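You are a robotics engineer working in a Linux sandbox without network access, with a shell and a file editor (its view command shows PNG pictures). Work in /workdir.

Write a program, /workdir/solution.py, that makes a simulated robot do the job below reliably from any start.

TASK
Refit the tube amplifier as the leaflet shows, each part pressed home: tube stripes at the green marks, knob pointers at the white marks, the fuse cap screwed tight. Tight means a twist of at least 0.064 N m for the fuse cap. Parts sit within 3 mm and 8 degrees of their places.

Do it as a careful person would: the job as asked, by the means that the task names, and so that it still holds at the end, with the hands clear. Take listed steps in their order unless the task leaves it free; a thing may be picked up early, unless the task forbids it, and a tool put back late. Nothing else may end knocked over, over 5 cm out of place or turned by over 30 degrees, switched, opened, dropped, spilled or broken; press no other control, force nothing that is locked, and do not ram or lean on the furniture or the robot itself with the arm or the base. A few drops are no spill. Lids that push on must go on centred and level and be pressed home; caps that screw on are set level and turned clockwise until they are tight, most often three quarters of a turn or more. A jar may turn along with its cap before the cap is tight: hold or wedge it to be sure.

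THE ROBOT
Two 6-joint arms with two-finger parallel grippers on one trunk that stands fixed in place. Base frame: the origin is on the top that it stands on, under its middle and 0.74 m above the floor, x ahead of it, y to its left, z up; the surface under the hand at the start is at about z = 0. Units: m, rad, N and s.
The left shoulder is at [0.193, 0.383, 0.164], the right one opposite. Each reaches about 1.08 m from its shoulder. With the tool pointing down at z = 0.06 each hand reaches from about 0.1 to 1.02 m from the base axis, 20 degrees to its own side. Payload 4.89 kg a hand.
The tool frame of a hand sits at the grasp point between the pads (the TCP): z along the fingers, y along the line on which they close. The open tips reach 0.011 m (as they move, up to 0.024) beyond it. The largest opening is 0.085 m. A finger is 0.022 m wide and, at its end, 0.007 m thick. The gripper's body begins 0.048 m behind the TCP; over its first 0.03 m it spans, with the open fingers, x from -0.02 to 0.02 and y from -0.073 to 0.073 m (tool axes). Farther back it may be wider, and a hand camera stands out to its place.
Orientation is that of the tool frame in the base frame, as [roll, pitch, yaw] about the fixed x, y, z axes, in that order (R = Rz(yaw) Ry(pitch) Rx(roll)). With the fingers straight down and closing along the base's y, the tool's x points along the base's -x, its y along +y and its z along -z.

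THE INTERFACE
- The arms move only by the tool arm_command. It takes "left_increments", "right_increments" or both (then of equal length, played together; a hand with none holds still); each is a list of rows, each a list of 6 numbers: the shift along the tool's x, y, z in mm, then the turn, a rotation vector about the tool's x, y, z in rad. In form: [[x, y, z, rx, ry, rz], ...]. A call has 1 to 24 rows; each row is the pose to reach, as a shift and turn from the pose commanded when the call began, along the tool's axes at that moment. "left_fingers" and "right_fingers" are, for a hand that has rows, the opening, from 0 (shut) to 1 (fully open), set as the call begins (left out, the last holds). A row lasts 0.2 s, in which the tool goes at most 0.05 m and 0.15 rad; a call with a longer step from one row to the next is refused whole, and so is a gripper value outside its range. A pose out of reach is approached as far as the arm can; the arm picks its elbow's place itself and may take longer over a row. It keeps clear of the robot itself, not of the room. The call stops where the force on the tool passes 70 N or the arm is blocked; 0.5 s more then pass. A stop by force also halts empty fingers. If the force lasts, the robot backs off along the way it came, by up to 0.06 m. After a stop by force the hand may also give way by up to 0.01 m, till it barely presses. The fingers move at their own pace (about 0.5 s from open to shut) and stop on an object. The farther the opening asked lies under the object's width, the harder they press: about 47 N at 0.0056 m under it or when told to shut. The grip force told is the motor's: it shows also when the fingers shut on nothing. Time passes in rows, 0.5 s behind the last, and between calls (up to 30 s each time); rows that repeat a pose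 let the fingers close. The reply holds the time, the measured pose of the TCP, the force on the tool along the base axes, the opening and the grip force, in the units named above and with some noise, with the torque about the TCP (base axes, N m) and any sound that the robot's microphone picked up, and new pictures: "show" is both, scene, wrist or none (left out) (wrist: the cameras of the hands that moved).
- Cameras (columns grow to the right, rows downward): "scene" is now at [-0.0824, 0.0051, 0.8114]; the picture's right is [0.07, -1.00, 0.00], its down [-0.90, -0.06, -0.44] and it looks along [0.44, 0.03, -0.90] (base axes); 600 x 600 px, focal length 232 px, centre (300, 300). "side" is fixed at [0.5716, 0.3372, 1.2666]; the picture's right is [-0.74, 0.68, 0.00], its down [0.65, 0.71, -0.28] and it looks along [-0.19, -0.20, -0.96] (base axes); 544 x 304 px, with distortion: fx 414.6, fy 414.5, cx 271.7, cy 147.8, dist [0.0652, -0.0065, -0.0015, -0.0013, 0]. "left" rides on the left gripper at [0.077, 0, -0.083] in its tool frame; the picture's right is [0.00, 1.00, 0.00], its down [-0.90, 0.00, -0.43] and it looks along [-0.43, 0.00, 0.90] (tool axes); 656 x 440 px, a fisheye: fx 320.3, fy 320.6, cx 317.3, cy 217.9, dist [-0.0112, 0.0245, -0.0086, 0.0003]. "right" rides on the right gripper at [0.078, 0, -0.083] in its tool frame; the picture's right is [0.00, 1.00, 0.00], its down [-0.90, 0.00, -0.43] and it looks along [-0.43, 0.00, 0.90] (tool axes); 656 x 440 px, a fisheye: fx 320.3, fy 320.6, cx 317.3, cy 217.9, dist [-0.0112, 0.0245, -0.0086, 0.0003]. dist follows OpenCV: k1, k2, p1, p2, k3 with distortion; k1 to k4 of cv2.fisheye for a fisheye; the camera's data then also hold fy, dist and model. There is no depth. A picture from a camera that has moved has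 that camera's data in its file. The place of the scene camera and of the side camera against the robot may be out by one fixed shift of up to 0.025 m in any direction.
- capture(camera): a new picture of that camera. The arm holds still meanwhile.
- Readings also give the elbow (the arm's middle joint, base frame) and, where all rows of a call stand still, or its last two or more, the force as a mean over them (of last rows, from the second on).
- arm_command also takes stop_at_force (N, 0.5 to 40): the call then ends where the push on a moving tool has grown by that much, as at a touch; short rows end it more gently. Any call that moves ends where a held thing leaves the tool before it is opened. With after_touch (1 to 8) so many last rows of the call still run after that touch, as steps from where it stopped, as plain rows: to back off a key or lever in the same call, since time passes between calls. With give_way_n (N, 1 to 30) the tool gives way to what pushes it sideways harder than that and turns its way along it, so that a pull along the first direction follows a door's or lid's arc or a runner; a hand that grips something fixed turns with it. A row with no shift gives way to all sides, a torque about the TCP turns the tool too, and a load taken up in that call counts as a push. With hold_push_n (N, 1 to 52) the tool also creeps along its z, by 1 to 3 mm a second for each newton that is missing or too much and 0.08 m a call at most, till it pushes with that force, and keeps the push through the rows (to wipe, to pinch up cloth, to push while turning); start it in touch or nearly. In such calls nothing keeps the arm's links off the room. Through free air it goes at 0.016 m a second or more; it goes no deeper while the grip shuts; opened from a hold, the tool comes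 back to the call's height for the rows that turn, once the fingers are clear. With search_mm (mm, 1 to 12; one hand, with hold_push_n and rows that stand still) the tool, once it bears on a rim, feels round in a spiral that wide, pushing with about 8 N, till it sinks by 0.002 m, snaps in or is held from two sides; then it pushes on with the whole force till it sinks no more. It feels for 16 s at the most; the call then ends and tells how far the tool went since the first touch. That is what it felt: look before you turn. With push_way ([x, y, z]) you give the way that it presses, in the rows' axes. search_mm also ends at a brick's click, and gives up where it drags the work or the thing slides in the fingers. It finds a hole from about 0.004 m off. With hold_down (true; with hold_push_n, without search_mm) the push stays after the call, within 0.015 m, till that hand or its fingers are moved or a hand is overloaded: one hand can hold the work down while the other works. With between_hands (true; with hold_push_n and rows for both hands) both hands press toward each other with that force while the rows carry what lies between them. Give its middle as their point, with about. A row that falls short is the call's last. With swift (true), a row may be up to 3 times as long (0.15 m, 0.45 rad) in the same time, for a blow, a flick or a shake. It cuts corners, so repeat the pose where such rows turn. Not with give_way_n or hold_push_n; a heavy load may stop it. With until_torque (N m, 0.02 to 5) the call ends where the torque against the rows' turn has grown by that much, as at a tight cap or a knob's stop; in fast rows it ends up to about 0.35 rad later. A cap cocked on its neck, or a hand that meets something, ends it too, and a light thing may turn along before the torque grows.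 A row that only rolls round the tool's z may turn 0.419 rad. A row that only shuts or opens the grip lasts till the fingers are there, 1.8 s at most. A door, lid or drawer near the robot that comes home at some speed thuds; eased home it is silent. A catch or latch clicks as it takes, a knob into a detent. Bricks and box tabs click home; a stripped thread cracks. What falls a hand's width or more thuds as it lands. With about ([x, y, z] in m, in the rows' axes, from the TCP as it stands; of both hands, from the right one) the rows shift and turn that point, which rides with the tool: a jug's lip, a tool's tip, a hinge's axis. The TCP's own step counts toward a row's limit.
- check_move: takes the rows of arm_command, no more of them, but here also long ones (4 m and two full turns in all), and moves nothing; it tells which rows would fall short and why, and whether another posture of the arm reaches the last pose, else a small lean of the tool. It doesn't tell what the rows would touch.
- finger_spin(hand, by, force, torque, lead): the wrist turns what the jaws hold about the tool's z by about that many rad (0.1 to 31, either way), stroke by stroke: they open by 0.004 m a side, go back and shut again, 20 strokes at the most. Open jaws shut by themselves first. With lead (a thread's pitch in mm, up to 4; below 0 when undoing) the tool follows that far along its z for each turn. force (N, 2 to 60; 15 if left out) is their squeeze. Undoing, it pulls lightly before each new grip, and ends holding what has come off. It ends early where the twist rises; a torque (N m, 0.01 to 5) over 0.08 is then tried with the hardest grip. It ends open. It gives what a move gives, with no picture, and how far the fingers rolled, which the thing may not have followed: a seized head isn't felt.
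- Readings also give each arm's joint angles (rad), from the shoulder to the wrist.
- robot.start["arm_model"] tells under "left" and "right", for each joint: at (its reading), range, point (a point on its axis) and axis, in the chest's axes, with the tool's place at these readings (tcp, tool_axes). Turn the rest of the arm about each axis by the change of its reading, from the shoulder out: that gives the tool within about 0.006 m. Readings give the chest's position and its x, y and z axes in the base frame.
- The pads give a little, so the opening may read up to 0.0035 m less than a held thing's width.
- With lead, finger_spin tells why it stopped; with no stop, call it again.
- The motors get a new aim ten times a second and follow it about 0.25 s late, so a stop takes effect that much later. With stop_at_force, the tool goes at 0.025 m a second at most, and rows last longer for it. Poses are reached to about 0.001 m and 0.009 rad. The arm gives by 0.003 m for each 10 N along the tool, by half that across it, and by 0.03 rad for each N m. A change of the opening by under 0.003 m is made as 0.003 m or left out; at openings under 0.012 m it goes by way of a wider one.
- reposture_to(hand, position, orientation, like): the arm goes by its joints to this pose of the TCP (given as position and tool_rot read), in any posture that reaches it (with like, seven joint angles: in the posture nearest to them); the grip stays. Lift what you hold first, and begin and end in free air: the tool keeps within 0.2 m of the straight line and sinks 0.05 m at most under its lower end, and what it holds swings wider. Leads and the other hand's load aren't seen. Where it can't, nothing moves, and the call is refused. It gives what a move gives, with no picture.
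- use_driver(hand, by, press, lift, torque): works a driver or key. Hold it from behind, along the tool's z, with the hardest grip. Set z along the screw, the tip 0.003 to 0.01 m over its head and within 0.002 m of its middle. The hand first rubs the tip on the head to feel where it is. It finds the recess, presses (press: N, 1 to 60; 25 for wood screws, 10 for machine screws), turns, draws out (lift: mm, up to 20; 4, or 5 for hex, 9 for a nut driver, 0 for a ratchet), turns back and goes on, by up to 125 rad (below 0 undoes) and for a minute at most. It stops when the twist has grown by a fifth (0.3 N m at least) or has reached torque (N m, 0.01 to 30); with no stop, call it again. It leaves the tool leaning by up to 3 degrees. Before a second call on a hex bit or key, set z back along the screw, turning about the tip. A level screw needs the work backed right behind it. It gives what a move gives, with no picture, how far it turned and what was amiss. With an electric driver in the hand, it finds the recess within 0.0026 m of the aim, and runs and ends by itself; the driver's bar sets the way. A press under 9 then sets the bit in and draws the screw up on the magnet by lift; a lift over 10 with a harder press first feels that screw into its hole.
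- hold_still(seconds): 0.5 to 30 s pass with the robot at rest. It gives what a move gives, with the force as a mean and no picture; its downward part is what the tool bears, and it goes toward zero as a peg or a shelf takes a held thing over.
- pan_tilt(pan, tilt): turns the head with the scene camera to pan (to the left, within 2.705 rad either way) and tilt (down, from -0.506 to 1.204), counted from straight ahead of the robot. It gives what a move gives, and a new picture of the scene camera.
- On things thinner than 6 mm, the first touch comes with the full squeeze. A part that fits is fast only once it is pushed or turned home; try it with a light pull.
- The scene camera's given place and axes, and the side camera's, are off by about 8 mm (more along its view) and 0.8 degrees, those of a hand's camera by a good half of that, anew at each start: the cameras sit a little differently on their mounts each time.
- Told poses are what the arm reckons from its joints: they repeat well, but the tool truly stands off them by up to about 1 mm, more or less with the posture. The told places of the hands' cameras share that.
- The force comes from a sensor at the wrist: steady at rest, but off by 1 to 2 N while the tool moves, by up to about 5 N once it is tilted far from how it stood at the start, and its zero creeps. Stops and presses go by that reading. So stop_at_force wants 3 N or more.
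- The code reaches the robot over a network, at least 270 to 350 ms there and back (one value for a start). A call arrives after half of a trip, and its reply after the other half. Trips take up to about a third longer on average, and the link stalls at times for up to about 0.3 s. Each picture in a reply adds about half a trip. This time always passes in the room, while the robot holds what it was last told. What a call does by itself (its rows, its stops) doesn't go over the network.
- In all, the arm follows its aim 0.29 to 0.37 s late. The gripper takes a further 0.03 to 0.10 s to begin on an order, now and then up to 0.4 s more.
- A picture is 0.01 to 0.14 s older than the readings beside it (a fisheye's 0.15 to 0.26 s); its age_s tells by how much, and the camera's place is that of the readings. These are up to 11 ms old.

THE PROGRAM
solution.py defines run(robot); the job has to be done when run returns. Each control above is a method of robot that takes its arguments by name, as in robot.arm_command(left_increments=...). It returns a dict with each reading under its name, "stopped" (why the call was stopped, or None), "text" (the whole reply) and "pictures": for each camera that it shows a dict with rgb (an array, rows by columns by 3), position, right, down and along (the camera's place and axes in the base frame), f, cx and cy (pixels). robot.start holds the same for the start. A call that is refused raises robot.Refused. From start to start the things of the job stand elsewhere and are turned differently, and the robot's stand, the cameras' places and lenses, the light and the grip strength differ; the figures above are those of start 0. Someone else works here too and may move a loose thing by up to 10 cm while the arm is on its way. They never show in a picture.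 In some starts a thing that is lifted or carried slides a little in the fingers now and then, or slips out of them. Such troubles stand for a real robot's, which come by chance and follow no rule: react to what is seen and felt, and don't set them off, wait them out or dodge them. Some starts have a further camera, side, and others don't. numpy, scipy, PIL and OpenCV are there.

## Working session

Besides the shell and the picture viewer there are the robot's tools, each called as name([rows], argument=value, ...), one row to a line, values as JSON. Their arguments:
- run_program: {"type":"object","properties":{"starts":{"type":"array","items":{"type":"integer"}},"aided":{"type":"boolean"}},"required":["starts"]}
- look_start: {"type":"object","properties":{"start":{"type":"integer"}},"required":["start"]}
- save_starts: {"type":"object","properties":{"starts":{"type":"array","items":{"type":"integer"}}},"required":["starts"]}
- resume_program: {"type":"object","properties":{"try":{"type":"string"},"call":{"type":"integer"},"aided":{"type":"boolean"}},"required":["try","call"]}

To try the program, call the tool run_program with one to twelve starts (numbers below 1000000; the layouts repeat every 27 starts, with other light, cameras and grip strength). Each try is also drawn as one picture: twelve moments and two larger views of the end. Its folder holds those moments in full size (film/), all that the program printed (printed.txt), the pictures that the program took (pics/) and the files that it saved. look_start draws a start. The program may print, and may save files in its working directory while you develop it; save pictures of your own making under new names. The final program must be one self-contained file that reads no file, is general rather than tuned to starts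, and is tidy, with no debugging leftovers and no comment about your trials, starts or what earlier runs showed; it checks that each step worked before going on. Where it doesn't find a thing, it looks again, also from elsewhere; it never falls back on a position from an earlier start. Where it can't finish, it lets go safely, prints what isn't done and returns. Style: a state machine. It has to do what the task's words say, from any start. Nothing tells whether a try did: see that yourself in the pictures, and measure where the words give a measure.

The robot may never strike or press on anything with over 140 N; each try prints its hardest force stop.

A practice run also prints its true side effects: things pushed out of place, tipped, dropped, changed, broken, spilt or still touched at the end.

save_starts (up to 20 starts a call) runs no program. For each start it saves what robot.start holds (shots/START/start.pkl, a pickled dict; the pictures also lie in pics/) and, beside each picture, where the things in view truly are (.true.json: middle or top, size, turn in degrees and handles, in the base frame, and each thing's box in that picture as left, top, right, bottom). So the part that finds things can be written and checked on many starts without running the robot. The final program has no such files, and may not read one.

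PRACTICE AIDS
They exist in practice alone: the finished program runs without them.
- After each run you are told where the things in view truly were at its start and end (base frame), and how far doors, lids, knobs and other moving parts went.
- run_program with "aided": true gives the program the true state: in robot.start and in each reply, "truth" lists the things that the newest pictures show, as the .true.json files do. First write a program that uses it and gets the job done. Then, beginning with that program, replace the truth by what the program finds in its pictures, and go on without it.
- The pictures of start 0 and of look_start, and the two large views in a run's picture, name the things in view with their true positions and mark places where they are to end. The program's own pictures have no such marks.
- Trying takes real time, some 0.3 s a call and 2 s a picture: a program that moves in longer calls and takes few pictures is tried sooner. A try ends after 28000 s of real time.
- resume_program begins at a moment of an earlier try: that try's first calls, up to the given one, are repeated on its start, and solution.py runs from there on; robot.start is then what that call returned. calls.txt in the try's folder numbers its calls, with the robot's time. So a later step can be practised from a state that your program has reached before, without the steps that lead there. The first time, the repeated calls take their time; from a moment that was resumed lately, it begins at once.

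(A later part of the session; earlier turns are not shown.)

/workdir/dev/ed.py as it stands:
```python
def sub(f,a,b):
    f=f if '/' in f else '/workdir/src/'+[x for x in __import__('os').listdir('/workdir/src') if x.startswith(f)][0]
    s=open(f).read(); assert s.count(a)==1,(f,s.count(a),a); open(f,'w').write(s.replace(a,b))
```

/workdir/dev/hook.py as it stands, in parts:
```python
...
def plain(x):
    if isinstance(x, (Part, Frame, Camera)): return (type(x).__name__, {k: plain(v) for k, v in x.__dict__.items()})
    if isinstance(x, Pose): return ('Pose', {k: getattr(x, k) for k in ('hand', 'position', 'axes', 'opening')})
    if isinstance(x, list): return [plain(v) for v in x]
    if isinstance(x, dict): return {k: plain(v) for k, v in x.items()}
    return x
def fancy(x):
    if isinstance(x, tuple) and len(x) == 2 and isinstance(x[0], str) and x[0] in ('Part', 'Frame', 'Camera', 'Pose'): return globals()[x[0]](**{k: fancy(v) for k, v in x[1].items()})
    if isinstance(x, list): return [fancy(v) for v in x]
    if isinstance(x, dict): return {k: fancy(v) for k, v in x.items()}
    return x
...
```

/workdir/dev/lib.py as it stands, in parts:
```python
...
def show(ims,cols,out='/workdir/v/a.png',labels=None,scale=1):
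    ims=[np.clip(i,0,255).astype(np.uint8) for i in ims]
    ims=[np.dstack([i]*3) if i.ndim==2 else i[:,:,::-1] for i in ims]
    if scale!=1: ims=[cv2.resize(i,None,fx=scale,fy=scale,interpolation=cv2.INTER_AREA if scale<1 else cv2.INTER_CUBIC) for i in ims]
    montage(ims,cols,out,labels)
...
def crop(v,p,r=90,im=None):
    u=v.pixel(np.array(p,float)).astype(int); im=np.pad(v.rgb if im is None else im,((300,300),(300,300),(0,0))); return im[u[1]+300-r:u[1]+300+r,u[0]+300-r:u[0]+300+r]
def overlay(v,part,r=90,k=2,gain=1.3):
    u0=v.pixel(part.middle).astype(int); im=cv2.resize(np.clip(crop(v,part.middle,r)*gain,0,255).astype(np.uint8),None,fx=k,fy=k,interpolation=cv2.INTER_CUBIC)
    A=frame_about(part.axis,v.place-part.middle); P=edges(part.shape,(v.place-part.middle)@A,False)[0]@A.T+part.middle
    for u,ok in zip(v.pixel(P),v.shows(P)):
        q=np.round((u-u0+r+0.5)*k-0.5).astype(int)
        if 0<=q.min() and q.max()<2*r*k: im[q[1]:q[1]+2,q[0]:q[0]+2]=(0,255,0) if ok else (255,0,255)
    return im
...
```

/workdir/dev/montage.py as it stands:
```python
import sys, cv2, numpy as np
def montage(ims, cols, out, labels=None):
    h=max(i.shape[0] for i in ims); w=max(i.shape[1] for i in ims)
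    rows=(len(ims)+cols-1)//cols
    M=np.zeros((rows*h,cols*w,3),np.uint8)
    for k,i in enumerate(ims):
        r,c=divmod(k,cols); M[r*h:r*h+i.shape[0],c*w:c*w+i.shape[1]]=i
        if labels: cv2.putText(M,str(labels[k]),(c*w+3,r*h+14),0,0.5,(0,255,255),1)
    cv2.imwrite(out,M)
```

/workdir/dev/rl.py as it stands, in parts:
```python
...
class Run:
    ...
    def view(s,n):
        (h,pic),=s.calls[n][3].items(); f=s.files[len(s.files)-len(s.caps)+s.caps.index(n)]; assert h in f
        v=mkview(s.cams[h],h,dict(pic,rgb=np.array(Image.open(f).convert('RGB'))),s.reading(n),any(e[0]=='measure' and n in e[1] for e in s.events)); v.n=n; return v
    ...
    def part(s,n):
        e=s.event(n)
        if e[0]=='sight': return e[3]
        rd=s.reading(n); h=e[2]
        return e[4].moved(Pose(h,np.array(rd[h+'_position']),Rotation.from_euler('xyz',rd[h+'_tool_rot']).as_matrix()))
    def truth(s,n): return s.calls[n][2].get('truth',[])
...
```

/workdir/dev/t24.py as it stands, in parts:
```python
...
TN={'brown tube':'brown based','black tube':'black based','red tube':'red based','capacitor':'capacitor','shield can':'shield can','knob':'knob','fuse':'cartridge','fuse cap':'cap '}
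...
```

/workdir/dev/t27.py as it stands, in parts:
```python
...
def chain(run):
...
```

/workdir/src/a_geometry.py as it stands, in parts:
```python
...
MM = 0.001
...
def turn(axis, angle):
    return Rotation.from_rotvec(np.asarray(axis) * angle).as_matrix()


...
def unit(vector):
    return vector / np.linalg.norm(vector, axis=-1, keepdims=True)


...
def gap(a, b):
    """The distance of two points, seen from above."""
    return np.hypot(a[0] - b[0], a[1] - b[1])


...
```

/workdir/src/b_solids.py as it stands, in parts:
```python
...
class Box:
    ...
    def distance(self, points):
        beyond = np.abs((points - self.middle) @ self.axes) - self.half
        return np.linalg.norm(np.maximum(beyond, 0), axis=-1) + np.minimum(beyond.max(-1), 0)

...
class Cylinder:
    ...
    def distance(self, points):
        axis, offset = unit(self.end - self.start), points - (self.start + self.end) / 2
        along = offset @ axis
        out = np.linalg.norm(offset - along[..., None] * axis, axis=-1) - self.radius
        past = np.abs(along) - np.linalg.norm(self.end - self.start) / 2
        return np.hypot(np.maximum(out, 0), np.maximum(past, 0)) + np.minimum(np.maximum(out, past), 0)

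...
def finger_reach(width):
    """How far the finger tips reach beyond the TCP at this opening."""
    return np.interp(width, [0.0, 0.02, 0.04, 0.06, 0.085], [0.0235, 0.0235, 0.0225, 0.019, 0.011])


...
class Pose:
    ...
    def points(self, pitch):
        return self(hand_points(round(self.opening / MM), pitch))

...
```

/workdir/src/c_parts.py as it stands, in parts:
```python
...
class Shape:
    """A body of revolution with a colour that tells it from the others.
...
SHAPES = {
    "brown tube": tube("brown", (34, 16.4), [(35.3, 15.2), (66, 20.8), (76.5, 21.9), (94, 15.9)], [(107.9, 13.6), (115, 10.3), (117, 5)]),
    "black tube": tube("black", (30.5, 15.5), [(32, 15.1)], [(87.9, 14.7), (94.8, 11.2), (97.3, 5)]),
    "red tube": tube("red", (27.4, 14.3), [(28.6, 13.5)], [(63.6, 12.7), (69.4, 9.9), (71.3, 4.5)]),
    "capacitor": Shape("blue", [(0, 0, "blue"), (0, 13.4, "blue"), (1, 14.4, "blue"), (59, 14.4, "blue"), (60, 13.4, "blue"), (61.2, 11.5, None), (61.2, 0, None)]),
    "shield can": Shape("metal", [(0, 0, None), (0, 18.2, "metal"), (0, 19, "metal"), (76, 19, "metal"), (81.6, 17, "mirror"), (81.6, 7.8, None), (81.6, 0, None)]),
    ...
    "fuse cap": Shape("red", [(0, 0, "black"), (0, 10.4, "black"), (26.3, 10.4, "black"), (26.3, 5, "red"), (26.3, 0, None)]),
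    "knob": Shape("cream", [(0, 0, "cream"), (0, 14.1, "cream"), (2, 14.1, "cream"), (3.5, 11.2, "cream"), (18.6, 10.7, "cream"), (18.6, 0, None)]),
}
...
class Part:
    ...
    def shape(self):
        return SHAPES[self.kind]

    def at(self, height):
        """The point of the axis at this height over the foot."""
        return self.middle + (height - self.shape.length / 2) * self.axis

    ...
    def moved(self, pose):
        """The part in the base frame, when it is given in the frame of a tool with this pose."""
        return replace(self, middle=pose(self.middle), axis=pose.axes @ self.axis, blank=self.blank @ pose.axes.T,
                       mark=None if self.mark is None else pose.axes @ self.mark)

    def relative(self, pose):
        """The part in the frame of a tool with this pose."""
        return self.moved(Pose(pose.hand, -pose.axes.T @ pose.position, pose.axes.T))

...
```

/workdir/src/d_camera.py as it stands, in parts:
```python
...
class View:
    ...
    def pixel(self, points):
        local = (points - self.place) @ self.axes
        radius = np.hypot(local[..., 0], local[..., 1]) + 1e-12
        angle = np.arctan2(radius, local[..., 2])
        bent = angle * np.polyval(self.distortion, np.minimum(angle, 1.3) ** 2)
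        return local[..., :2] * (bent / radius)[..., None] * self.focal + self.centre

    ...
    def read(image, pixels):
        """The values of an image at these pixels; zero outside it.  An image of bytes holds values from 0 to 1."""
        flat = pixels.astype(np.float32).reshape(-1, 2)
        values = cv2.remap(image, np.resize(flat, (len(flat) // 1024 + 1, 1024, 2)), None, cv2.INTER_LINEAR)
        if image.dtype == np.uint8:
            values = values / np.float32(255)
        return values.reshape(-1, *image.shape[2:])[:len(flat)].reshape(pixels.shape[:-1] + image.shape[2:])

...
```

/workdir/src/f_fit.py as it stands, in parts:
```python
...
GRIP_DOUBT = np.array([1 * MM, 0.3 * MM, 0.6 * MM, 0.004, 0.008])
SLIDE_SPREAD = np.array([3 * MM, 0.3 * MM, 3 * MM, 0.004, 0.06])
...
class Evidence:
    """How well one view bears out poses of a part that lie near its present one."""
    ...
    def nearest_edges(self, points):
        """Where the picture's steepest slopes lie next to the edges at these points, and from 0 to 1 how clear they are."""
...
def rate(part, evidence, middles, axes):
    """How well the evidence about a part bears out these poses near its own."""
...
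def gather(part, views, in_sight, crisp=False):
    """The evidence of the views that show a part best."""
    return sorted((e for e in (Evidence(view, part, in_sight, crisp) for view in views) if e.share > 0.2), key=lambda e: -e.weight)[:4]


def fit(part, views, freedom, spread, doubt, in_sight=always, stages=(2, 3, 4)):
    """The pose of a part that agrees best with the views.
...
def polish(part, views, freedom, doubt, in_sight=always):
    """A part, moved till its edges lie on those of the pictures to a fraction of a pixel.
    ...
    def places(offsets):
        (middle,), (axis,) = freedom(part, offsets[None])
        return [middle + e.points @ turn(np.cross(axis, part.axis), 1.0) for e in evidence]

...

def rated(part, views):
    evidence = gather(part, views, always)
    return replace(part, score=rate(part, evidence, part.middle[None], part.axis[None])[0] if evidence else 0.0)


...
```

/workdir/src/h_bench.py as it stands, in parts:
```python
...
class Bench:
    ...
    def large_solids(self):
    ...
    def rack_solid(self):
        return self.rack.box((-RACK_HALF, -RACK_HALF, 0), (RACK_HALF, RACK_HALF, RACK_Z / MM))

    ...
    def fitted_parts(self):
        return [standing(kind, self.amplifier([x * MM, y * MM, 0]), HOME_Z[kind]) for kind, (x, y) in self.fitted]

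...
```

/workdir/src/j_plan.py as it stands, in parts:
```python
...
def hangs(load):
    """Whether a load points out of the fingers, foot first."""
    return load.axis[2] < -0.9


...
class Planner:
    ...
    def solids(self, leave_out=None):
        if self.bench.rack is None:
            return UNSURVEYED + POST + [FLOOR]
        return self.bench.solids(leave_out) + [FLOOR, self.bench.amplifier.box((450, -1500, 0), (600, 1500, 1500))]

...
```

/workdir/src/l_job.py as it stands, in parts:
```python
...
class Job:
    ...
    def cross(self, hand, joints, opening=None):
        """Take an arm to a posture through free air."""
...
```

```bash
cd /workdir/dev && export OMP_NUM_THREADS=1 OPENBLAS_NUM_THREADS=1 && cat > t34.py <<'E'
from rl import *
from t27 import chain
ims=[];L=[];D=[]
for s in (0,2,3,4,6,11,12,13):
    for R,n,e,st,hand,hops,load,pose in chain(f'019_start{s}'):
        p=load.moved(pose); V=[R.view(k) for k in e[1]]
        from t24 import TN
        T=[t for t in R.truth(n) if TN[p.kind] in t['name']+' ' and np.linalg.norm(t['centre']-p.middle)<0.012]
        D.append(dict(s=s,n=n,st=st,hand=hand,hops=hops,load=plain(load),pose=plain(pose),ns=e[1],T=T[0] if T else None))
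        if p.kind=='fuse cap' and st=='ALIGN':
            v=V[0]; im=overlay(v,p,r=50,k=3,gain=110/np.median(crop(v,p.middle,30))*0.7); ims.append(im); L.append(f'{s} {n}')
pickle.dump(D,open('cache/held19.pkl','wb')); print(len(D))
show(ims,4,labels=L)
E
python t34.py
```

```text
454
```

View /workdir/v/a.png

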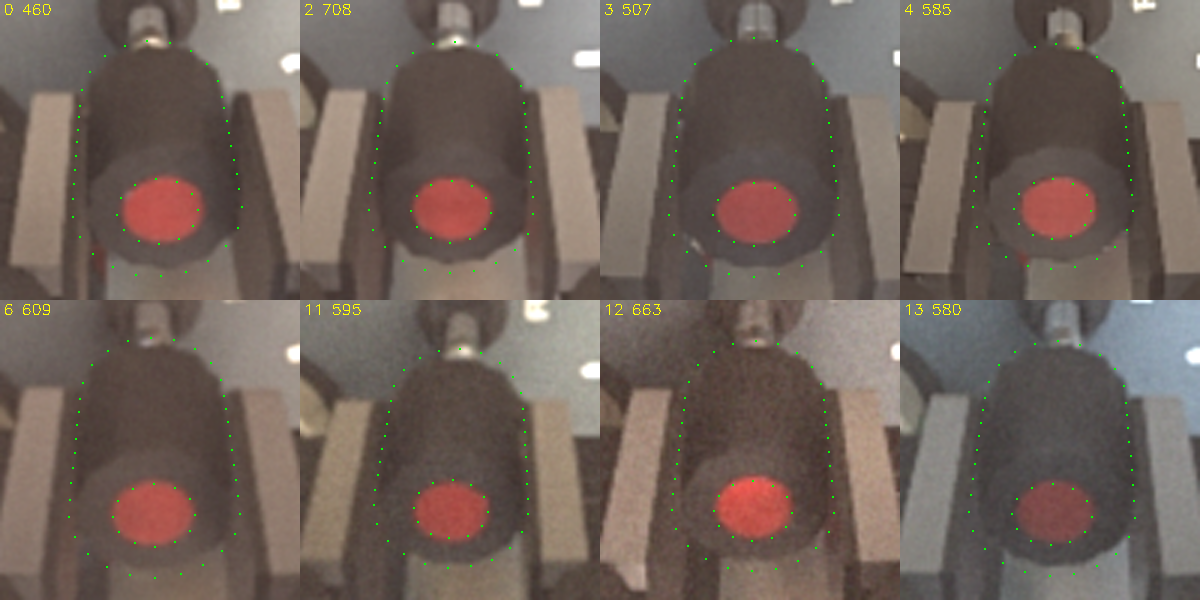

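```bash
cd /workdir/dev && export OMP_NUM_THREADS=1 OPENBLAS_NUM_THREADS=1 && cp -r ../src ../bak/src_1229_0130 && cat > t35.py <<'E'
from rl import *
import lib
D=pickle.load(open('cache/held19.pkl','rb')); RUNS={}
def case(d):
    R=RUNS.get(d['s']) or RUNS.setdefault(d['s'],Run(f"019_start{d['s']}")); pose=fancy(d['pose'])
    return fancy(d['load']).moved(pose),pose,[R.view(k) for k in d['ns']]
def agreement(part,views,sigma=0.8):
    tot=[]
    for e in gather(part,views,always,True):
        pts=part.middle+e.points; px,clear=e.nearest_edges(pts); miss=((px-e.view.pixel(pts))*e.ways).sum(1)
        tot.append(np.mean(clear*np.exp(-0.5*(miss/sigma)**2)))
    return np.mean(tot) if tot else 0
def pads(tool): return lambda part,o:(part.middle+o[:,:3]@tool.T,Rotation.from_rotvec(o[:,3:]@tool.T[:2]).apply(part.axis))
if __name__=='__main__':
    C=[case(d) for d in D if fancy(d['load']).kind=='fuse cap']
    def ev(r,dot,ch):
        SHAPES['fuse cap']=Shape('red',[(0,0,'black'),(0,r-ch,'black'),(ch+.01,r,'black'),(26.3,r,'black'),(26.3,dot,'red'),(26.3,0,None)])
        out=[]
        for p,pose,V in C:
            q=polish(p,V,pads(pose.axes),GRIP_DOUBT); out.append(np.r_[agreement(q,V),(q.middle-p.middle)@pose.axes*1000])
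        return np.mean(out,0).round(2),np.std(out,0).round(2)
    for a in [(10.4,5,0),(10,5,0),(9.7,5,0),(9.4,5,0),(9.1,5,0),(9.4,4.7,0),(9.4,5.3,0),(9.4,5,1)]: print(a,*ev(*a))
E
python t35.py
```

```text
(10.4, 5, 0) [ 0.24 -0.35  0.29  0.43] [0.06 0.31 0.2  0.18]
(10, 5, 0) [ 0.31 -0.15  0.31  0.45] [0.07 0.23 0.26 0.14]
(9.7, 5, 0) [0.35 0.06 0.3  0.36] [0.07 0.22 0.25 0.15]
(9.4, 5, 0) [0.36 0.29 0.3  0.09] [0.06 0.25 0.22 0.18]
(9.1, 5, 0) [ 0.33  0.48  0.29 -0.2 ] [0.05 0.24 0.21 0.16]
(9.4, 4.7, 0) [ 0.34  0.39  0.28 -0.03] [0.06 0.25 0.2  0.17]
(9.4, 5.3, 0) [0.31 0.26 0.23 0.17] [0.05 0.26 0.16 0.16]
(9.4, 5, 1) [ 0.34  0.63  0.29 -0.16] [0.06 0.24 0.2  0.15]
```

```bash
cd /workdir/dev && export OMP_NUM_THREADS=1 OPENBLAS_NUM_THREADS=1 && python - <<'E'
from ed import sub
sub('c','''(0, 10.4, "black"), (26.3, 10.4, "black")''','''(0, 9.6, "black"), (26.3, 9.6, "black")''')
sub('f','GRIP_DOUBT = np.array([1 * MM, 0.3 * MM, 0.6 * MM, 0.004, 0.008])','GRIP_DOUBT = np.array([1 * MM, 0.3 * MM, 0.6 * MM, 0.01, 0.008])')
E
cat > t36.py <<'E'
from t35 import *
from multiprocessing import Pool
def one(k):
    d=D[k]; p,pose,V=case(d); rnd=np.random.default_rng(k); bp=pads(pose.axes); out=[]
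    if p.kind=='fuse': return None
    good=polish(p,V,bp,GRIP_DOUBT)
    for size in (0,1):
        start=p
        while size and max(np.linalg.norm(start.at(h)-good.at(h)) for h in (0,p.shape.length))<2.5*MM:
            o=rnd.uniform(-1,1,3)*(4*MM,7*MM,0.15)*(rnd.uniform(size=3)<0.6); o[1]=-abs(o[1]) if hangs(fancy(d['load'])) else o[1]
            l=good.relative(pose); T=turn(Y,o[2]); start=replace(l,middle=T@(l.middle-5*MM*Z)+5*MM*Z+(o[0],0,o[1]),axis=T@l.axis).moved(pose)
        kept=rated(polish(start,V,bp,GRIP_DOUBT),V)
        rough=[fit(start,V,bp,reach*SLIDE_SPREAD,4*SLIDE_SPREAD,stages=(3,4,5)) for reach in (0.5,1.5)]
        cands=[rated(polish(r,V,bp,SLIDE_SPREAD),V) for r in rough+[start]]
        f=lambda q:np.r_[(q.at(0)-good.at(0))@pose.axes*1000,np.degrees(np.cross(good.axis,q.axis)@pose.axes[:,1]),q.score,agreement(q,V),max(np.linalg.norm(q.at(h)-kept.at(h)) for h in (0,p.shape.length))*1000]
        out.append([f(q) for q in [kept]+cands])
    return p.kind,d['st'],len(V),hangs(fancy(d['load'])),d['s'],d['n'],np.array(out)
if __name__=='__main__':
    ks=[k for k in range(len(D)) if (k%3==0 or (D[k]['s'],D[k]['n']) in ((11,786),(13,461),(3,453),(3,459),(11,589),(13,575),(2,702))) and (D[k]['s'],D[k]['n']) not in ((2,817),(2,822),(11,390),(11,397),(11,403))]
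    res=[r for r in Pool(2).map(one,ks,8) if r]; pickle.dump(res,open('cache/t36.pkl','wb'))
E
time python t36.py; cat > t37.py <<'E'
import pickle,numpy as np
np.set_printoptions(suppress=True,linewidth=170,precision=2)
res=pickle.load(open('cache/t36.pkl','rb')); G={}
for kind,st,nv,h,s,n,o in res: G.setdefault((kind,nv),[]).append(o)
for k,o in sorted(G.items()):
    o=np.array(o); idx=np.arange(len(o)); best=[o[idx,j,1+o[:,j,1:,5].argmax(1)] for j in (0,1)]
    g0=np.where(best[0][:,6]>2,best[0][:,5]/o[:,0,0,5],0); g1=best[1][:,5]/o[:,1,0,5]
    print(f'{k[0]:11s}',k[1],len(o),'agree',np.percentile(o[:,0,0,5],[0,50]),'false gain',np.sort(g0)[-3:],'true gain',np.percentile(g1,[0,20,50]),'foot x err',np.percentile(np.abs(best[1][:,0]),[50,80,100]),'tilt',np.percentile(np.abs(best[1][:,3]),[50,100]))
E
python t37.py
```

```text
black tube  1 27 agree [0.34 0.5 ] false gain [0. 0. 0.] true gain [1.02 1.37 1.92] foot x err [0.03 0.09 0.54] tilt [0.1  0.47]
black tube  2 10 agree [0.27 0.35] false gain [1.1  1.12 1.17] true gain [1.02 1.16 1.33] foot x err [0.49 1.81 2.73] tilt [0.87 6.44]
brown tube  1 5 agree [0.39 0.43] false gain [0.   0.   1.02] true gain [1.64 1.83 2.14] foot x err [0.21 0.82 2.13] tilt [0.17 9.4 ]
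brown tube  2 4 agree [0.29 0.31] false gain [0. 0. 0.] true gain [1.13 1.17 1.32] foot x err [0.3  0.32 0.34] tilt [0.12 0.52]
capacitor   1 10 agree [0.48 0.59] false gain [0. 0. 0.] true gain [1.01 1.36 1.69] foot x err [0.17 0.26 0.44] tilt [0.15 0.59]
capacitor   2 6 agree [0.39 0.41] false gain [0. 0. 0.] true gain [1.   1.24 1.35] foot x err [0.02 0.66 1.18] tilt [0.23 0.59]
fuse cap    1 7 agree [0.21 0.35] false gain [1.12 1.12 1.15] true gain [1.58 1.93 3.12] foot x err [0.81 1.04 1.29] tilt [1.   1.74]
knob        1 24 agree [0.23 0.34] false gain [1.24 1.3  1.45] true gain [1.02 1.08 1.32] foot x err [1.04 1.63 6.84] tilt [ 3.82 10.3 ]
red tube    1 18 agree [0.42 0.51] false gain [0.   0.   0.83] true gain [1.11 1.39 1.85] foot x err [0.15 0.42 3.53] tilt [0.17 2.3 ]
red tube    2 12 agree [0.28 0.32] false gain [0.   0.   1.05] true gain [0.99 1.08 1.39] foot x err [0.67 1.38 2.33] tilt [0.11 7.12]
shield can  1 20 agree [0.48 0.62] false gain [0. 0. 0.] true gain [1.01 1.04 1.61] foot x err [ 0.15  2.11 21.41] tilt [ 0.09 11.93]
shield can  2 6 agree [0.4  0.48] false gain [0. 0. 0.] true gain [1.   1.02 1.42] foot x err [0.03 0.06 0.06] tilt [0.07 0.21]
real	0m51.390s
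user	1m38.682s
sys	0m1.421s
```

```bash
cd /workdir/dev && export OMP_NUM_THREADS=1 OPENBLAS_NUM_THREADS=1 && cat > t38.py <<'E'
from t35 import *
def over2(v,p,r=48,k=3,gain=0.9):
    u0=v.pixel(p.middle).astype(int); im=cv2.resize(np.clip(crop(v,p.middle,r)*gain,0,255).astype(np.uint8),None,fx=k,fy=k,interpolation=cv2.INTER_CUBIC)
    e=Evidence(v,p,always,True)
    for u in v.pixel(p.middle+e.points):
        q=np.round((u-u0+r+0.5)*k-0.5).astype(int)
        if 0<=q.min() and q.max()<2*r*k: im[q[1]:q[1]+2,q[0]:q[0]+2]=(255,0,255)
    return im
if __name__=='__main__':
    res=pickle.load(open('cache/t36.pkl','rb')); bad=sorted([(o[0,1:,5].max()/o[0,0,5],s,n,o[0,1+o[0,1:,5].argmax()].round(1)) for kind,st,nv,h,s,n,o in res if kind=='knob'],key=lambda x:-x[0])[:8]
    ims=[];L=[]
    for g,s,n,o in bad:
        print(round(g,2),s,n,o); d=[d for d in D if (d['s'],d['n'])==(s,n)][0]; p,pose,V=case(d)
        ims.append(over2(V[0],polish(p,V,pads(pose.axes),GRIP_DOUBT))); L.append(f'{s} {n}')
    show(ims,4,labels=L)
E
python t38.py
```

```text
1.45 6 930 [-0.2 -0.1  4.9 11.4  0.3  0.3  6.6]
1.3 3 720 [ 1.4 -0.1 -1.8  3.4  0.3  0.4  2.3]
1.24 3 673 [ 2.  -0.  -2.4  5.2  0.2  0.3  3.1]
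1.23 4 845 [ 1.7 -0.  -1.1  5.8  0.4  0.4  2.1]
1.21 12 907 [ 1.7  0.5 -1.7  4.6  0.3  0.4  2.5]
1.21 0 678 [0.2 0.5 0.9 6.9 0.2 0.3 2.3]
1.18 0 713 [ 1.6  0.6 -2.1 -0.6  0.4  0.4  2.8]
1.16 13 804 [ 1.1 -0.2 -1.8  0.9  0.4  0.5  2.1]
```

View /workdir/v/a.png

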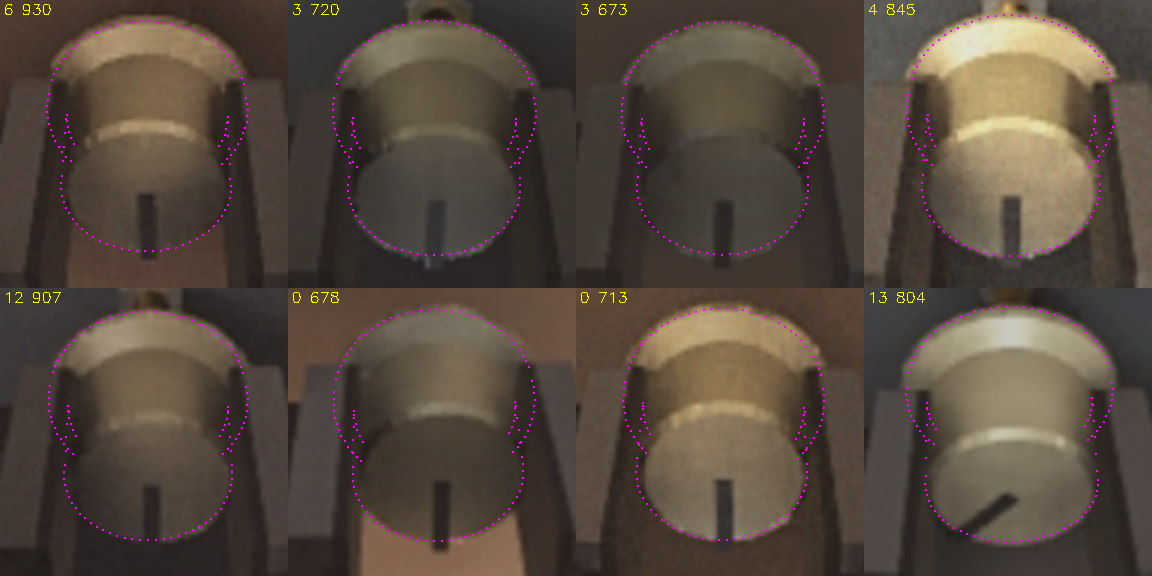

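```bash
cd /workdir && cat src/b_solids.py | sed -n 1,152p; free -m; cat dev/ed.py
```

```text
# ---------------------------------------------------------------- solids

@dataclass
class Frame:
    """Where a thing stands on the table: its origin and its heading."""
    origin: np.ndarray
    angle: float

    def __call__(self, local):
        return self.origin + np.asarray(local, float) @ turn(Z, self.angle).T

    def local(self, points):
        return (points - self.origin) @ turn(Z, self.angle)

    def box(self, low, high):
        """The box between two corners that are given in this frame, in mm."""
        low, high = np.array(low) * MM, np.array(high) * MM
        return Box(self((low + high) / 2), turn(Z, self.angle), np.abs(high - low) / 2)


@dataclass
class Box:
    middle: np.ndarray
    axes: np.ndarray
    half: np.ndarray

    def distance(self, points):
        beyond = np.abs((points - self.middle) @ self.axes) - self.half
        return np.linalg.norm(np.maximum(beyond, 0), axis=-1) + np.minimum(beyond.max(-1), 0)

    def skin(self):
        corners = np.stack(np.meshgrid(*[np.linspace(-1, 1, 5)] * 3), -1).reshape(-1, 3)
        return self.middle + (corners * self.half) @ self.axes.T


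@dataclass
class Cylinder:
    start: np.ndarray
    end: np.ndarray
    radius: float

    def distance(self, points):
        axis, offset = unit(self.end - self.start), points - (self.start + self.end) / 2
        along = offset @ axis
        out = np.linalg.norm(offset - along[..., None] * axis, axis=-1) - self.radius
        past = np.abs(along) - np.linalg.norm(self.end - self.start) / 2
        return np.hypot(np.maximum(out, 0), np.maximum(past, 0)) + np.minimum(np.maximum(out, past), 0)

    def skin(self, rings=6):
        circle = level(np.linspace(0, 2 * np.pi, 12, endpoint=False)) @ frame_about(self.end - self.start).T
        return (np.linspace(self.start, self.end, rings)[:, None] + self.radius * circle).reshape(-1, 3)


def link_solids(hand, joints):
    """The links of an arm as cylinders that reach over their joints."""
    links = [(a[0], b[0], radius, unit(b[0] - a[0]) * radius) for a, b, radius in forward(hand, joints)[2]]
    return [Cylinder(a - over, b + over, radius) for a, b, radius, over in links]


POST = [Cylinder(-0.01 * Z, 0.03 * Z, 0.055), Cylinder(np.array([0, 0, 0.0]), np.array([-0.08, 0, 0.9]), 0.04)]
WIDEST = 0.085


def finger_reach(width):
    """How far the finger tips reach beyond the TCP at this opening."""
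    return np.interp(width, [0.0, 0.02, 0.04, 0.06, 0.085], [0.0235, 0.0235, 0.0225, 0.019, 0.011])


def hand_blocks(width):
    """The gripper as flat blocks in tool axes: for each the corners (y, z) of its side and its range of x, in mm."""
    inner, tip = width / 2 / MM, finger_reach(width) / MM
    finger = [([(inner, tip), (inner + 7, tip), (inner + 7, tip - 5), (inner, tip - 5)], (-11, 11)),
              ([(inner, tip - 5), (inner + 13, tip - 6), (inner + 16, tip - 36), (inner, tip - 38)], (-11, 11)),
              ([(inner + 4, tip - 38), (inner + 24, tip - 37), (inner + 31, tip - 46), (inner + 4, tip - 52)], (-19, 19)),
              ([(inner + 4, tip - 52), (inner + 31, tip - 46), (71, -72), (20, -62)], (-19, 19)),
              ([(20, -62), (71, -72), (71, -92), (20, -92)], (-20, 20))]
    mirrored = [([(-y, z) for y, z in corners], span) for corners, span in finger]
    body = [([(-25, -48), (25, -48), (25, -80), (-25, -80)], (-20, 20)),
            ([(-39, -80), (39, -80), (39, -130), (-39, -130)], (-30, 39)),
            ([(-18, -81), (18, -81), (18, -125), (-18, -125)], (-57, -30)),
            ([(-24, -80), (24, -80), (24, -125), (-24, -125)], (39, 102))]
    return finger + mirrored + body


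def block_points(corners, span, pitch):
    """Points on the faces of a block, about a pitch apart."""
    a, b, c, d = np.array(corners, float)
    count = lambda *lengths: int(np.ceil(max(lengths) / pitch)) + 1
    u = np.linspace(0, 1, count(np.linalg.norm(b - a), np.linalg.norm(c - d)))[:, None, None]
    v = np.linspace(0, 1, count(np.linalg.norm(d - a), np.linalg.norm(c - b)))[None, :, None]
    side = (a + u * (b - a)) * (1 - v) + (d + u * (c - d)) * v
    rim = np.vstack([side[0], side[-1], side[1:-1, 0], side[1:-1, -1]])
    return np.array([(x, y, z) for x in np.linspace(*span, count(span[1] - span[0]))
                     for y, z in (side.reshape(-1, 2) if x in span else rim)]) * MM


@lru_cache(maxsize=None)
def hand_points(width_mm, pitch):
    return np.vstack([block_points(corners, span, pitch) for corners, span in hand_blocks(width_mm * MM)])


@dataclass(frozen=True, eq=False)
class Pose:
    """A hand's TCP, its tool axes and the opening of its fingers."""
    hand: str
    position: np.ndarray
    axes: np.ndarray
    opening: float = WIDEST

    def __call__(self, local):
        return self.position + local @ self.axes.T

    def shifted(self, offset):
        return replace(self, position=self.position + offset)

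    def backed(self, distance):
        return self.shifted(-distance * self.axes[:, 2])

    def rolled(self, angle):
        return replace(self, axes=self.axes @ turn(Z, angle))

    def opened(self, spare):
        return replace(self, opening=min(self.opening + spare, WIDEST))

    def is_near(self, pose, distance):
        """Whether the fingers lie within this distance of those of another pose."""
        marks = np.vstack([np.zeros(3), 0.05 * np.eye(3)])
        return np.linalg.norm(self(marks) - pose(marks), axis=1).max() < distance

    @cached_property
    def joints(self):
        return inverse(self.hand, self.position, self.axes)

    def points(self, pitch):
        return self(hand_points(round(self.opening / MM), pitch))

    def bodies(self):
        """Points on each block of the gripper: ten of the fingers, the palm, and those behind it."""
        return [self(block_points(*block, 12)) for block in hand_blocks(self.opening)]

    def boxes(self):
        """The gripper as a few boxes."""
        tip, side = finger_reach(self.opening) / MM, self.opening / 2 / MM
        blocks = np.array([[(-11, -side - 16, -16), (11, side + 16, tip)], [(-19, -side - 31, -45), (19, side + 31, tip - 37)],
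                           [(-20, -71, -92), (20, 71, -45)], [(-57, -39, -130), (102, 39, -80)]]) * MM
        return [Box(self((low + high) / 2), self.axes, (high - low) / 2) for low, high in blocks]


def poses_at(hand, joints, opening=WIDEST):
    return [Pose(hand, tcp, axes, opening) for tcp, axes in zip(*forward(hand, joints)[:2])]
               total        used        free      shared  buff/cache   available
Mem:            3984         367        3254          13         598        3617
Swap:              0           0           0
def sub(f,a,b):
    f=f if '/' in f else '/workdir/src/'+[x for x in __import__('os').listdir('/workdir/src') if x.startswith(f)][0]
    s=open(f).read(); assert s.count(a)==1,(f,s.count(a),a); open(f,'w').write(s.replace(a,b))
```

```bash
cd /workdir/dev && export OMP_NUM_THREADS=1 OPENBLAS_NUM_THREADS=1 && python - <<'E'
from ed import sub
sub('b','''def link_solids(hand, joints):''','''def clear_of(solids):
    """A test that tells which points these solids leave in sight of an eye."""
    def in_sight(points, eye):
        sight_lines = points[:, None] + unit(eye - points)[:, None] * np.geomspace(2 * MM, 0.16, 20)[:, None]
        return np.all([solid.distance(sight_lines).min(1) > 0 for solid in solids], 0)

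    return in_sight


def link_solids(hand, joints):''')
sub('b','''    def boxes(self):
''','''    def pads(self):
        """The ends of the two fingers as boxes."""
        half = np.array([11, 7, 19]) * MM
        return [Box(self(np.array([0, side * (self.opening / 2 + half[1]), finger_reach(self.opening) - half[2]])), self.axes, half) for side in (-1, 1)]

    def boxes(self):
''')
sub('h','''    def in_sight(self, points, eye, others=()):
        """Which points no fixture hides from the eye."""
        sight_lines = points[:, None] + unit(eye - points)[:, None] * np.geomspace(2 * MM, 0.16, 16)[:, None]
        return np.all([solid.distance(sight_lines).min(1) > 0 for solid in [*self.large_solids(), self.rack_solid(), *others]], 0)

    def sight_of(self, part):
        """A test like in_sight for the points of a loose part, which the other parts may hide as well."""
        others = [solid for thing in self.loose + self.fitted_parts() if thing is not part and gap(thing.middle, part.middle) < 0.2
                  for solid in thing.solids()]
        return lambda points, eye: self.in_sight(points, eye, others)
''','''    @property
    def in_sight(self):
        return clear_of(self.large_solids() + [self.rack_solid()])

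    def sight_of(self, part):
        """A test like in_sight for the points of a loose part, which the other parts may hide as well."""
        others = [solid for thing in self.loose + self.fitted_parts() if thing is not part and gap(thing.middle, part.middle) < 0.2
                  for solid in thing.solids()]
        return clear_of(self.large_solids() + [self.rack_solid()] + others)
''')
E
cat > t39.py <<'E'
from t35 import *
from scipy.optimize import minimize
def agree(part,views,ins,sigma=0.8):
    tot=[]
    for e in gather(part,views,ins,True):
        pts=part.middle+e.points; px,clear=e.nearest_edges(pts); miss=((px-e.view.pixel(pts))*e.ways).sum(1)
        tot.append(np.mean(clear*np.exp(-0.5*(miss/sigma)**2)))
    return np.mean(tot) if tot else 0
if __name__=='__main__':
    DD=[d for d in D if fancy(d['load']).kind=='knob' and (d['s'],d['n']) not in ((2,817),(2,822))][::2]; C=[case(d) for d in DD]
    def ev(rs,hs,hc,rb,rt,ht,ch):
        SHAPES['knob']=Shape('cream',[(0,0,'cream'),(0,rs,'cream'),(hs,rs,'cream'),(hc,rb,'cream'),(ht-ch-.01,rt,'cream'),(ht,rt-ch,'cream'),(ht,0,None)])
        out=[]
        for (p,pose,V),d in zip(C,DD):
            p=replace(p,middle=p.middle+(ht-18.6)/2*MM*p.axis); ins=clear_of(pose.pads())
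            q=polish(p,V,pads(pose.axes),GRIP_DOUBT,ins); out.append(np.r_[agree(q,V,ins),(q.middle-p.middle)@pose.axes*1000])
        return np.mean(out,0).round(3),np.std(out,0).round(2)
    base=[14.1,2,3.5,11.2,10.7,18.6,0]; best=ev(*base); print(base,*best)
    for rep in range(2):
      for i,steps in [(0,(0.3,0.6,0.9)),(6,(0.5,1,1.5)),(4,(-0.4,0.4)),(5,(-0.5,0.5,1)),(1,(-1,1)),(2,(1,2.5)),(3,(-0.3,0.4))]:
        tr=[]
        for st in steps:
            b=list(base); b[i]+=st; tr.append((ev(*b),b))
        r,b=max(tr,key=lambda t:t[0][0][0])
        if r[0][0]>best[0][0]+0.002: best,base=r,b; print(np.round(base,1),*best,flush=True)
E
time python t39.py
```

```text
[14.1, 2, 3.5, 11.2, 10.7, 18.6, 0] [ 0.37   0.39   0.155 -0.264] [0.05 0.42 0.13 0.24]
[15.   2.   3.5 11.2 10.7 18.6  0. ] [ 0.452 -0.624  0.244  0.171] [0.09 0.3  0.19 0.19]
[15.   2.   3.5 11.2 10.3 18.6  0. ] [ 0.47  -0.498  0.306 -0.221] [0.08 0.34 0.19 0.19]
[15.   2.   3.5 11.2 10.3 19.1  0. ] [ 0.474 -0.609  0.295  0.148] [0.09 0.3  0.2  0.18]
[15.   2.   6.  11.2 10.3 19.1  0. ] [ 0.484 -0.609  0.3    0.146] [0.09 0.3  0.2  0.18]
[15.   2.   6.  11.6 10.3 19.1  0. ] [ 0.499 -0.608  0.306  0.144] [0.09 0.29 0.2  0.18]
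[15.   2.   6.  11.6  9.9 19.1  0. ] [ 0.507 -0.434  0.338 -0.332] [0.1  0.36 0.2  0.25]
[15.   2.   8.5 11.6  9.9 19.1  0. ] [ 0.524 -0.432  0.335 -0.334] [0.1  0.36 0.2  0.25]
[15.   2.   8.5 12.   9.9 19.1  0. ] [ 0.555 -0.432  0.34  -0.328] [0.11 0.36 0.21 0.26]
real	0m40.078s
user	0m39.760s
sys	0m0.204s
```

```bash
cd /workdir/dev && export OMP_NUM_THREADS=1 OPENBLAS_NUM_THREADS=1 && python - <<'E'
s=open('t39.py').read(); s=s[:s.index('    base=[')]+'''    for b in [(14.7,2,4,11.2,10.9,19,1),(14.7,2,4,11.2,10.6,19,0.7),(14.7,2,4,11.2,10.2,19,0),(14.7,2,4,11.2,10.6,19.5,1),(14.7,1.5,4,11.2,10.4,19.3,0.5),(14.5,2,4,11.2,10.4,19.3,0.5),(15,2,4,11.2,10.4,19.8,0.5),(15,3,4.5,11.2,10.4,20,0.5)]: print(b,*ev(*b))
'''
open('t39.py','w').write(s)
E
python t39.py; grep -n "HOME_Z\|RELEASE_Z\|MOUTH_Z" ../src/e_amp.py; grep -h -A3 -i "knob" ../shots/0/pics/*right*.true.json | head -20
```

```text
(14.7, 2, 4, 11.2, 10.9, 19, 1) [ 0.415 -0.202  0.21  -0.207] [0.07 0.35 0.15 0.19]
(14.7, 2, 4, 11.2, 10.6, 19, 0.7) [ 0.44  -0.156  0.236 -0.301] [0.08 0.36 0.16 0.21]
(14.7, 2, 4, 11.2, 10.2, 19, 0) [ 0.469 -0.145  0.311 -0.275] [0.08 0.37 0.19 0.21]
(14.7, 2, 4, 11.2, 10.6, 19.5, 1) [ 0.449 -0.176  0.235 -0.205] [0.08 0.34 0.17 0.18]
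(14.7, 1.5, 4, 11.2, 10.4, 19.3, 0.5) [ 0.461 -0.161  0.263 -0.216] [0.08 0.33 0.17 0.19]
(14.5, 2, 4, 11.2, 10.4, 19.3, 0.5) [ 0.445  0.079  0.25  -0.333] [0.08 0.37 0.17 0.22]
(15, 2, 4, 11.2, 10.4, 19.8, 0.5) [ 0.462 -0.672  0.264  0.374] [0.09 0.27 0.2  0.23]
(15, 3, 4.5, 11.2, 10.4, 20, 0.5) [ 0.458 -0.71   0.254  0.496] [0.09 0.27 0.2  0.27]
17:MOUTH_Z = {**dict.fromkeys(SEATS, SOCKET_Z), "capacitor": CLAMP_Z, "fuse": HOLDER_Z, "fuse cap": HOLDER_Z, "knob": SHAFT_Z}
18:HOME_Z = {**dict.fromkeys(SEATS, DECK_Z), "capacitor": 0.056, "fuse cap": 0.066, "knob": 0.0595}
19:RELEASE_Z = {**HOME_Z, "fuse": 0.066}
{"time_s": 0.0, "things": [{"name": "cartridge fuse", "centre": [0.25, 0.322, 0.02], "size": [0.006, 0.006, 0.032], "yaw": -98.0, "tilt": 0, "foot_top_z": [0.004, 0.036], "box": [535, -27, 554, -10]}, {"name": "brown based tube", "centre": [0.563, 0.341, 0.02], "size": [0.044, 0.044, 0.118], "yaw": 46.0, "tilt": 86, "foot_top_z": [-0.011, 0.052], "box": [491, 187, 558, 242]}, {"name": "blue capacitor", "centre": [0.514, -0.219, 0.015], "size": [0.029, 0.029, 0.06], "yaw": 169.0, "tilt": 90, "foot_top_z": [0.0, 0.029], "box": [102, 158, 128, 209]}, {"name": "blue capacitor", "centre": [0.535, 0.003, 0.015], "size": [0.029, 0.029, 0.06], "yaw": 180.0, "tilt": 90, "foot_top_z": [0.0, 0.029], "box": [265, 167, 292, 222]}, {"name": "black based tube", "centre": [0.399, 0.435, 0.055], "size": [0.032, 0.032, 0.098], "yaw": -128.0, "tilt": 0, "foot_top_z": [0.006, 0.104], "box": [584, 92, 644, 135]}, {"name": "black based tube", "centre": [0.381, 0.305, 0.055], "size": [0.032, 0.032, 0.098], "yaw": -86.0, "tilt": 0, "foot_top_z": [0.006, 0.104], "box": [513, 57, 582, 105]}, {"name": "black based tube", "centre": [0.325, 0.379, 0.055], "size": [0.032, 0.032, 0.098], "yaw":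 -63.0, "tilt": 0, "foot_top_z": [0.006, 0.104], "box": [554, 12, 632, 82]}, {"name": "black based tube", "centre": [0.268, 0.453, 0.055], "size": [0.032, 0.032, 0.098], "yaw": -113.0, "tilt": 0, "foot_top_z": [0.006, 0.104], "box": [583, -24, 662, 61]}, {"name": "red based tube", "centre": [0.333, 0.444, 0.042], "size": [0.029, 0.029, 0.072], "yaw": -73.0, "tilt": 0, "foot_top_z": [0.006, 0.078], "box": [590, 41, 641, 90]}, {"name": "shield can", "centre": [0.528, -0.299, 0.019], "size": [0.038, 0.038, 0.082], "yaw": -165.0, "tilt": 90, "foot_top_z": [0.0, 0.038], "box": [52, 164, 100, 230]}, {"name": "red based tube", "centre": [0.316, 0.313, 0.042], "size": [0.029, 0.029, 0.072], "yaw": -133.0, "tilt": 0, "foot_top_z": [0.006, 0.078], "box": [519, 2, 579, 54]}, {"name": "shield can", "centre": [0.422, -0.219, 0.019], "size": [0.038, 0.038, 0.082], "yaw": -78.0, "tilt": 90, "foot_top_z": [0.0, 0.038], "box": [69, 88, 138, 143]}, {"name": "red based tube", "centre": [0.259, 0.388, 0.042], "size": [0.029, 0.029, 0.072], "yaw": -90.0, "tilt": 0, "foot_top_z": [0.006, 0.078], "box": [557, -32, 625, 35]}, {"name": "shield can", "centre": [0.528, -0.452, 0.019], "size": [0.038, 0.038, 0.082], "yaw": 146.0, "tilt": 90, "foot_top_z": [0.0, 0.038], "box": [6, 173, 29, 228]}, {"name": "pointer knob", "centre": [0.215, -0.161, 0.01], "size": [0.028, 0.028, 0.019], "yaw": 94.0, "tilt": 0, "foot_top_z": [0.0, 0.019], "box": [118, -69, 158, -31]}, {"name": "pointer knob", "centre": [0.086, -0.162, 0.01], "size": [0.028, 0.028, 0.019], "yaw": -51.0, "tilt": 0, "foot_top_z": [0.0, 0.019], "box": [138, -125, 155, -117]}]}
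```

```bash
cd /workdir/dev && export OMP_NUM_THREADS=1 OPENBLAS_NUM_THREADS=1 && python - <<'E'
from ed import sub
sub('c','''(0, 14.1, "cream"), (2, 14.1, "cream"), (3.5, 11.2, "cream"), (18.6, 10.7, "cream"), (18.6, 0, None)''','''(0, 14.6, "cream"), (1.5, 14.6, "cream"), (4, 11.2, "cream"), (19, 10.2, "cream"), (19, 0, None)''')
sub('f','''def rated(part, views):
    evidence = gather(part, views, always)
    return replace(part, score=rate(part, evidence, part.middle[None], part.axis[None])[0] if evidence else 0.0)
''','''def agreement(part, views, in_sight):
    """The share of a part's edges that the pictures show clearly, and within about a pixel of their places."""
    shares = []
    for e in gather(part, views, in_sight, crisp=True):
        pixels, clear = e.nearest_edges(part.middle + e.points)
        shares.append(np.mean(clear * np.exp(-0.8 * ((pixels - e.view.pixel(part.middle + e.points)) ** 2).sum(1))))
    return np.mean(shares or 0.0)
''')
s=open('t36.py').read()
s=s.replace("good=polish(p,V,bp,GRIP_DOUBT)","rd=V[0].rd; ins=clear_of(replace(pose,opening=rd[pose.hand+'_grip_width']).pads()); good=polish(p,V,bp,GRIP_DOUBT,ins)")
s=s.replace("kept=rated(polish(start,V,bp,GRIP_DOUBT),V)","kept=polish(start,V,bp,GRIP_DOUBT,ins)").replace("4*SLIDE_SPREAD,stages","4*SLIDE_SPREAD,ins,stages").replace("rated(polish(r,V,bp,SLIDE_SPREAD),V)","polish(r,V,bp,SLIDE_SPREAD,ins)").replace("agreement(q,V)","lib.agreement(q,V,ins)").replace("k%3==0 or","1 or")
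open('t36.py','w').write(s)
s=open('t37.py').read(); s=s.replace('[:,6]>2,','[:,6]>2.5,'); open('t37.py','w').write(s)
E
time python t36.py; python t37.py
```

```text
black tube  1 73 agree [0.34 0.49] false gain [0.   0.   0.83] true gain [1.   1.31 1.66] foot x err [ 0.09  0.17 24.65] tilt [ 0.1  11.19]
black tube  2 36 agree [0.27 0.34] false gain [1.11 1.13 1.14] true gain [0.99 1.05 1.33] foot x err [0.9  1.71 5.02] tilt [ 0.83 10.62]
brown tube  1 18 agree [0.35 0.42] false gain [0.   0.   1.21] true gain [1.04 1.43 1.77] foot x err [ 0.21  1.07 11.51] tilt [0.24 9.5 ]
brown tube  2 8 agree [0.27 0.3 ] false gain [0. 0. 0.] true gain [1.13 1.16 1.37] foot x err [0.33 0.61 1.11] tilt [0.35 8.41]
capacitor   1 32 agree [0.48 0.59] false gain [0. 0. 0.] true gain [1.   1.15 1.51] foot x err [0.13 0.22 0.44] tilt [0.13 0.59]
capacitor   2 16 agree [0.39 0.52] false gain [0. 0. 0.] true gain [1.   1.22 1.36] foot x err [0.03 0.08 1.18] tilt [0.18 0.67]
fuse cap    1 16 agree [0.21 0.37] false gain [0.   1.13 1.15] true gain [1.09 1.41 2.66] foot x err [0.46 0.9  1.34] tilt [0.86 2.36]
knob        1 71 agree [0.26 0.44] false gain [1.15 1.18 1.42] true gain [1.01 1.11 1.52] foot x err [0.56 0.93 1.63] tilt [ 3.1  14.12]
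red tube    1 58 agree [0.4  0.49] false gain [0.   0.   0.82] true gain [0.99 1.2  1.77] foot x err [ 0.16  0.38 11.75] tilt [0.14 8.07]
red tube    2 33 agree [0.27 0.32] false gain [1.09 1.11 1.21] true gain [0.99 1.15 1.49] foot x err [0.66 1.39 2.62] tilt [0.26 7.3 ]
shield can  1 48 agree [0.48 0.61] false gain [0. 0. 0.] true gain [0.91 1.06 1.65] foot x err [ 0.11  0.62 33.67] tilt [ 0.06 19.88]
shield can  2 24 agree [0.29 0.48] false gain [0. 0. 0.] true gain [1.   1.01 1.35] foot x err [0.04 0.14 4.66] tilt [0.05 4.33]
real	2m6.040s
user	4m5.392s
sys	0m3.924s
```

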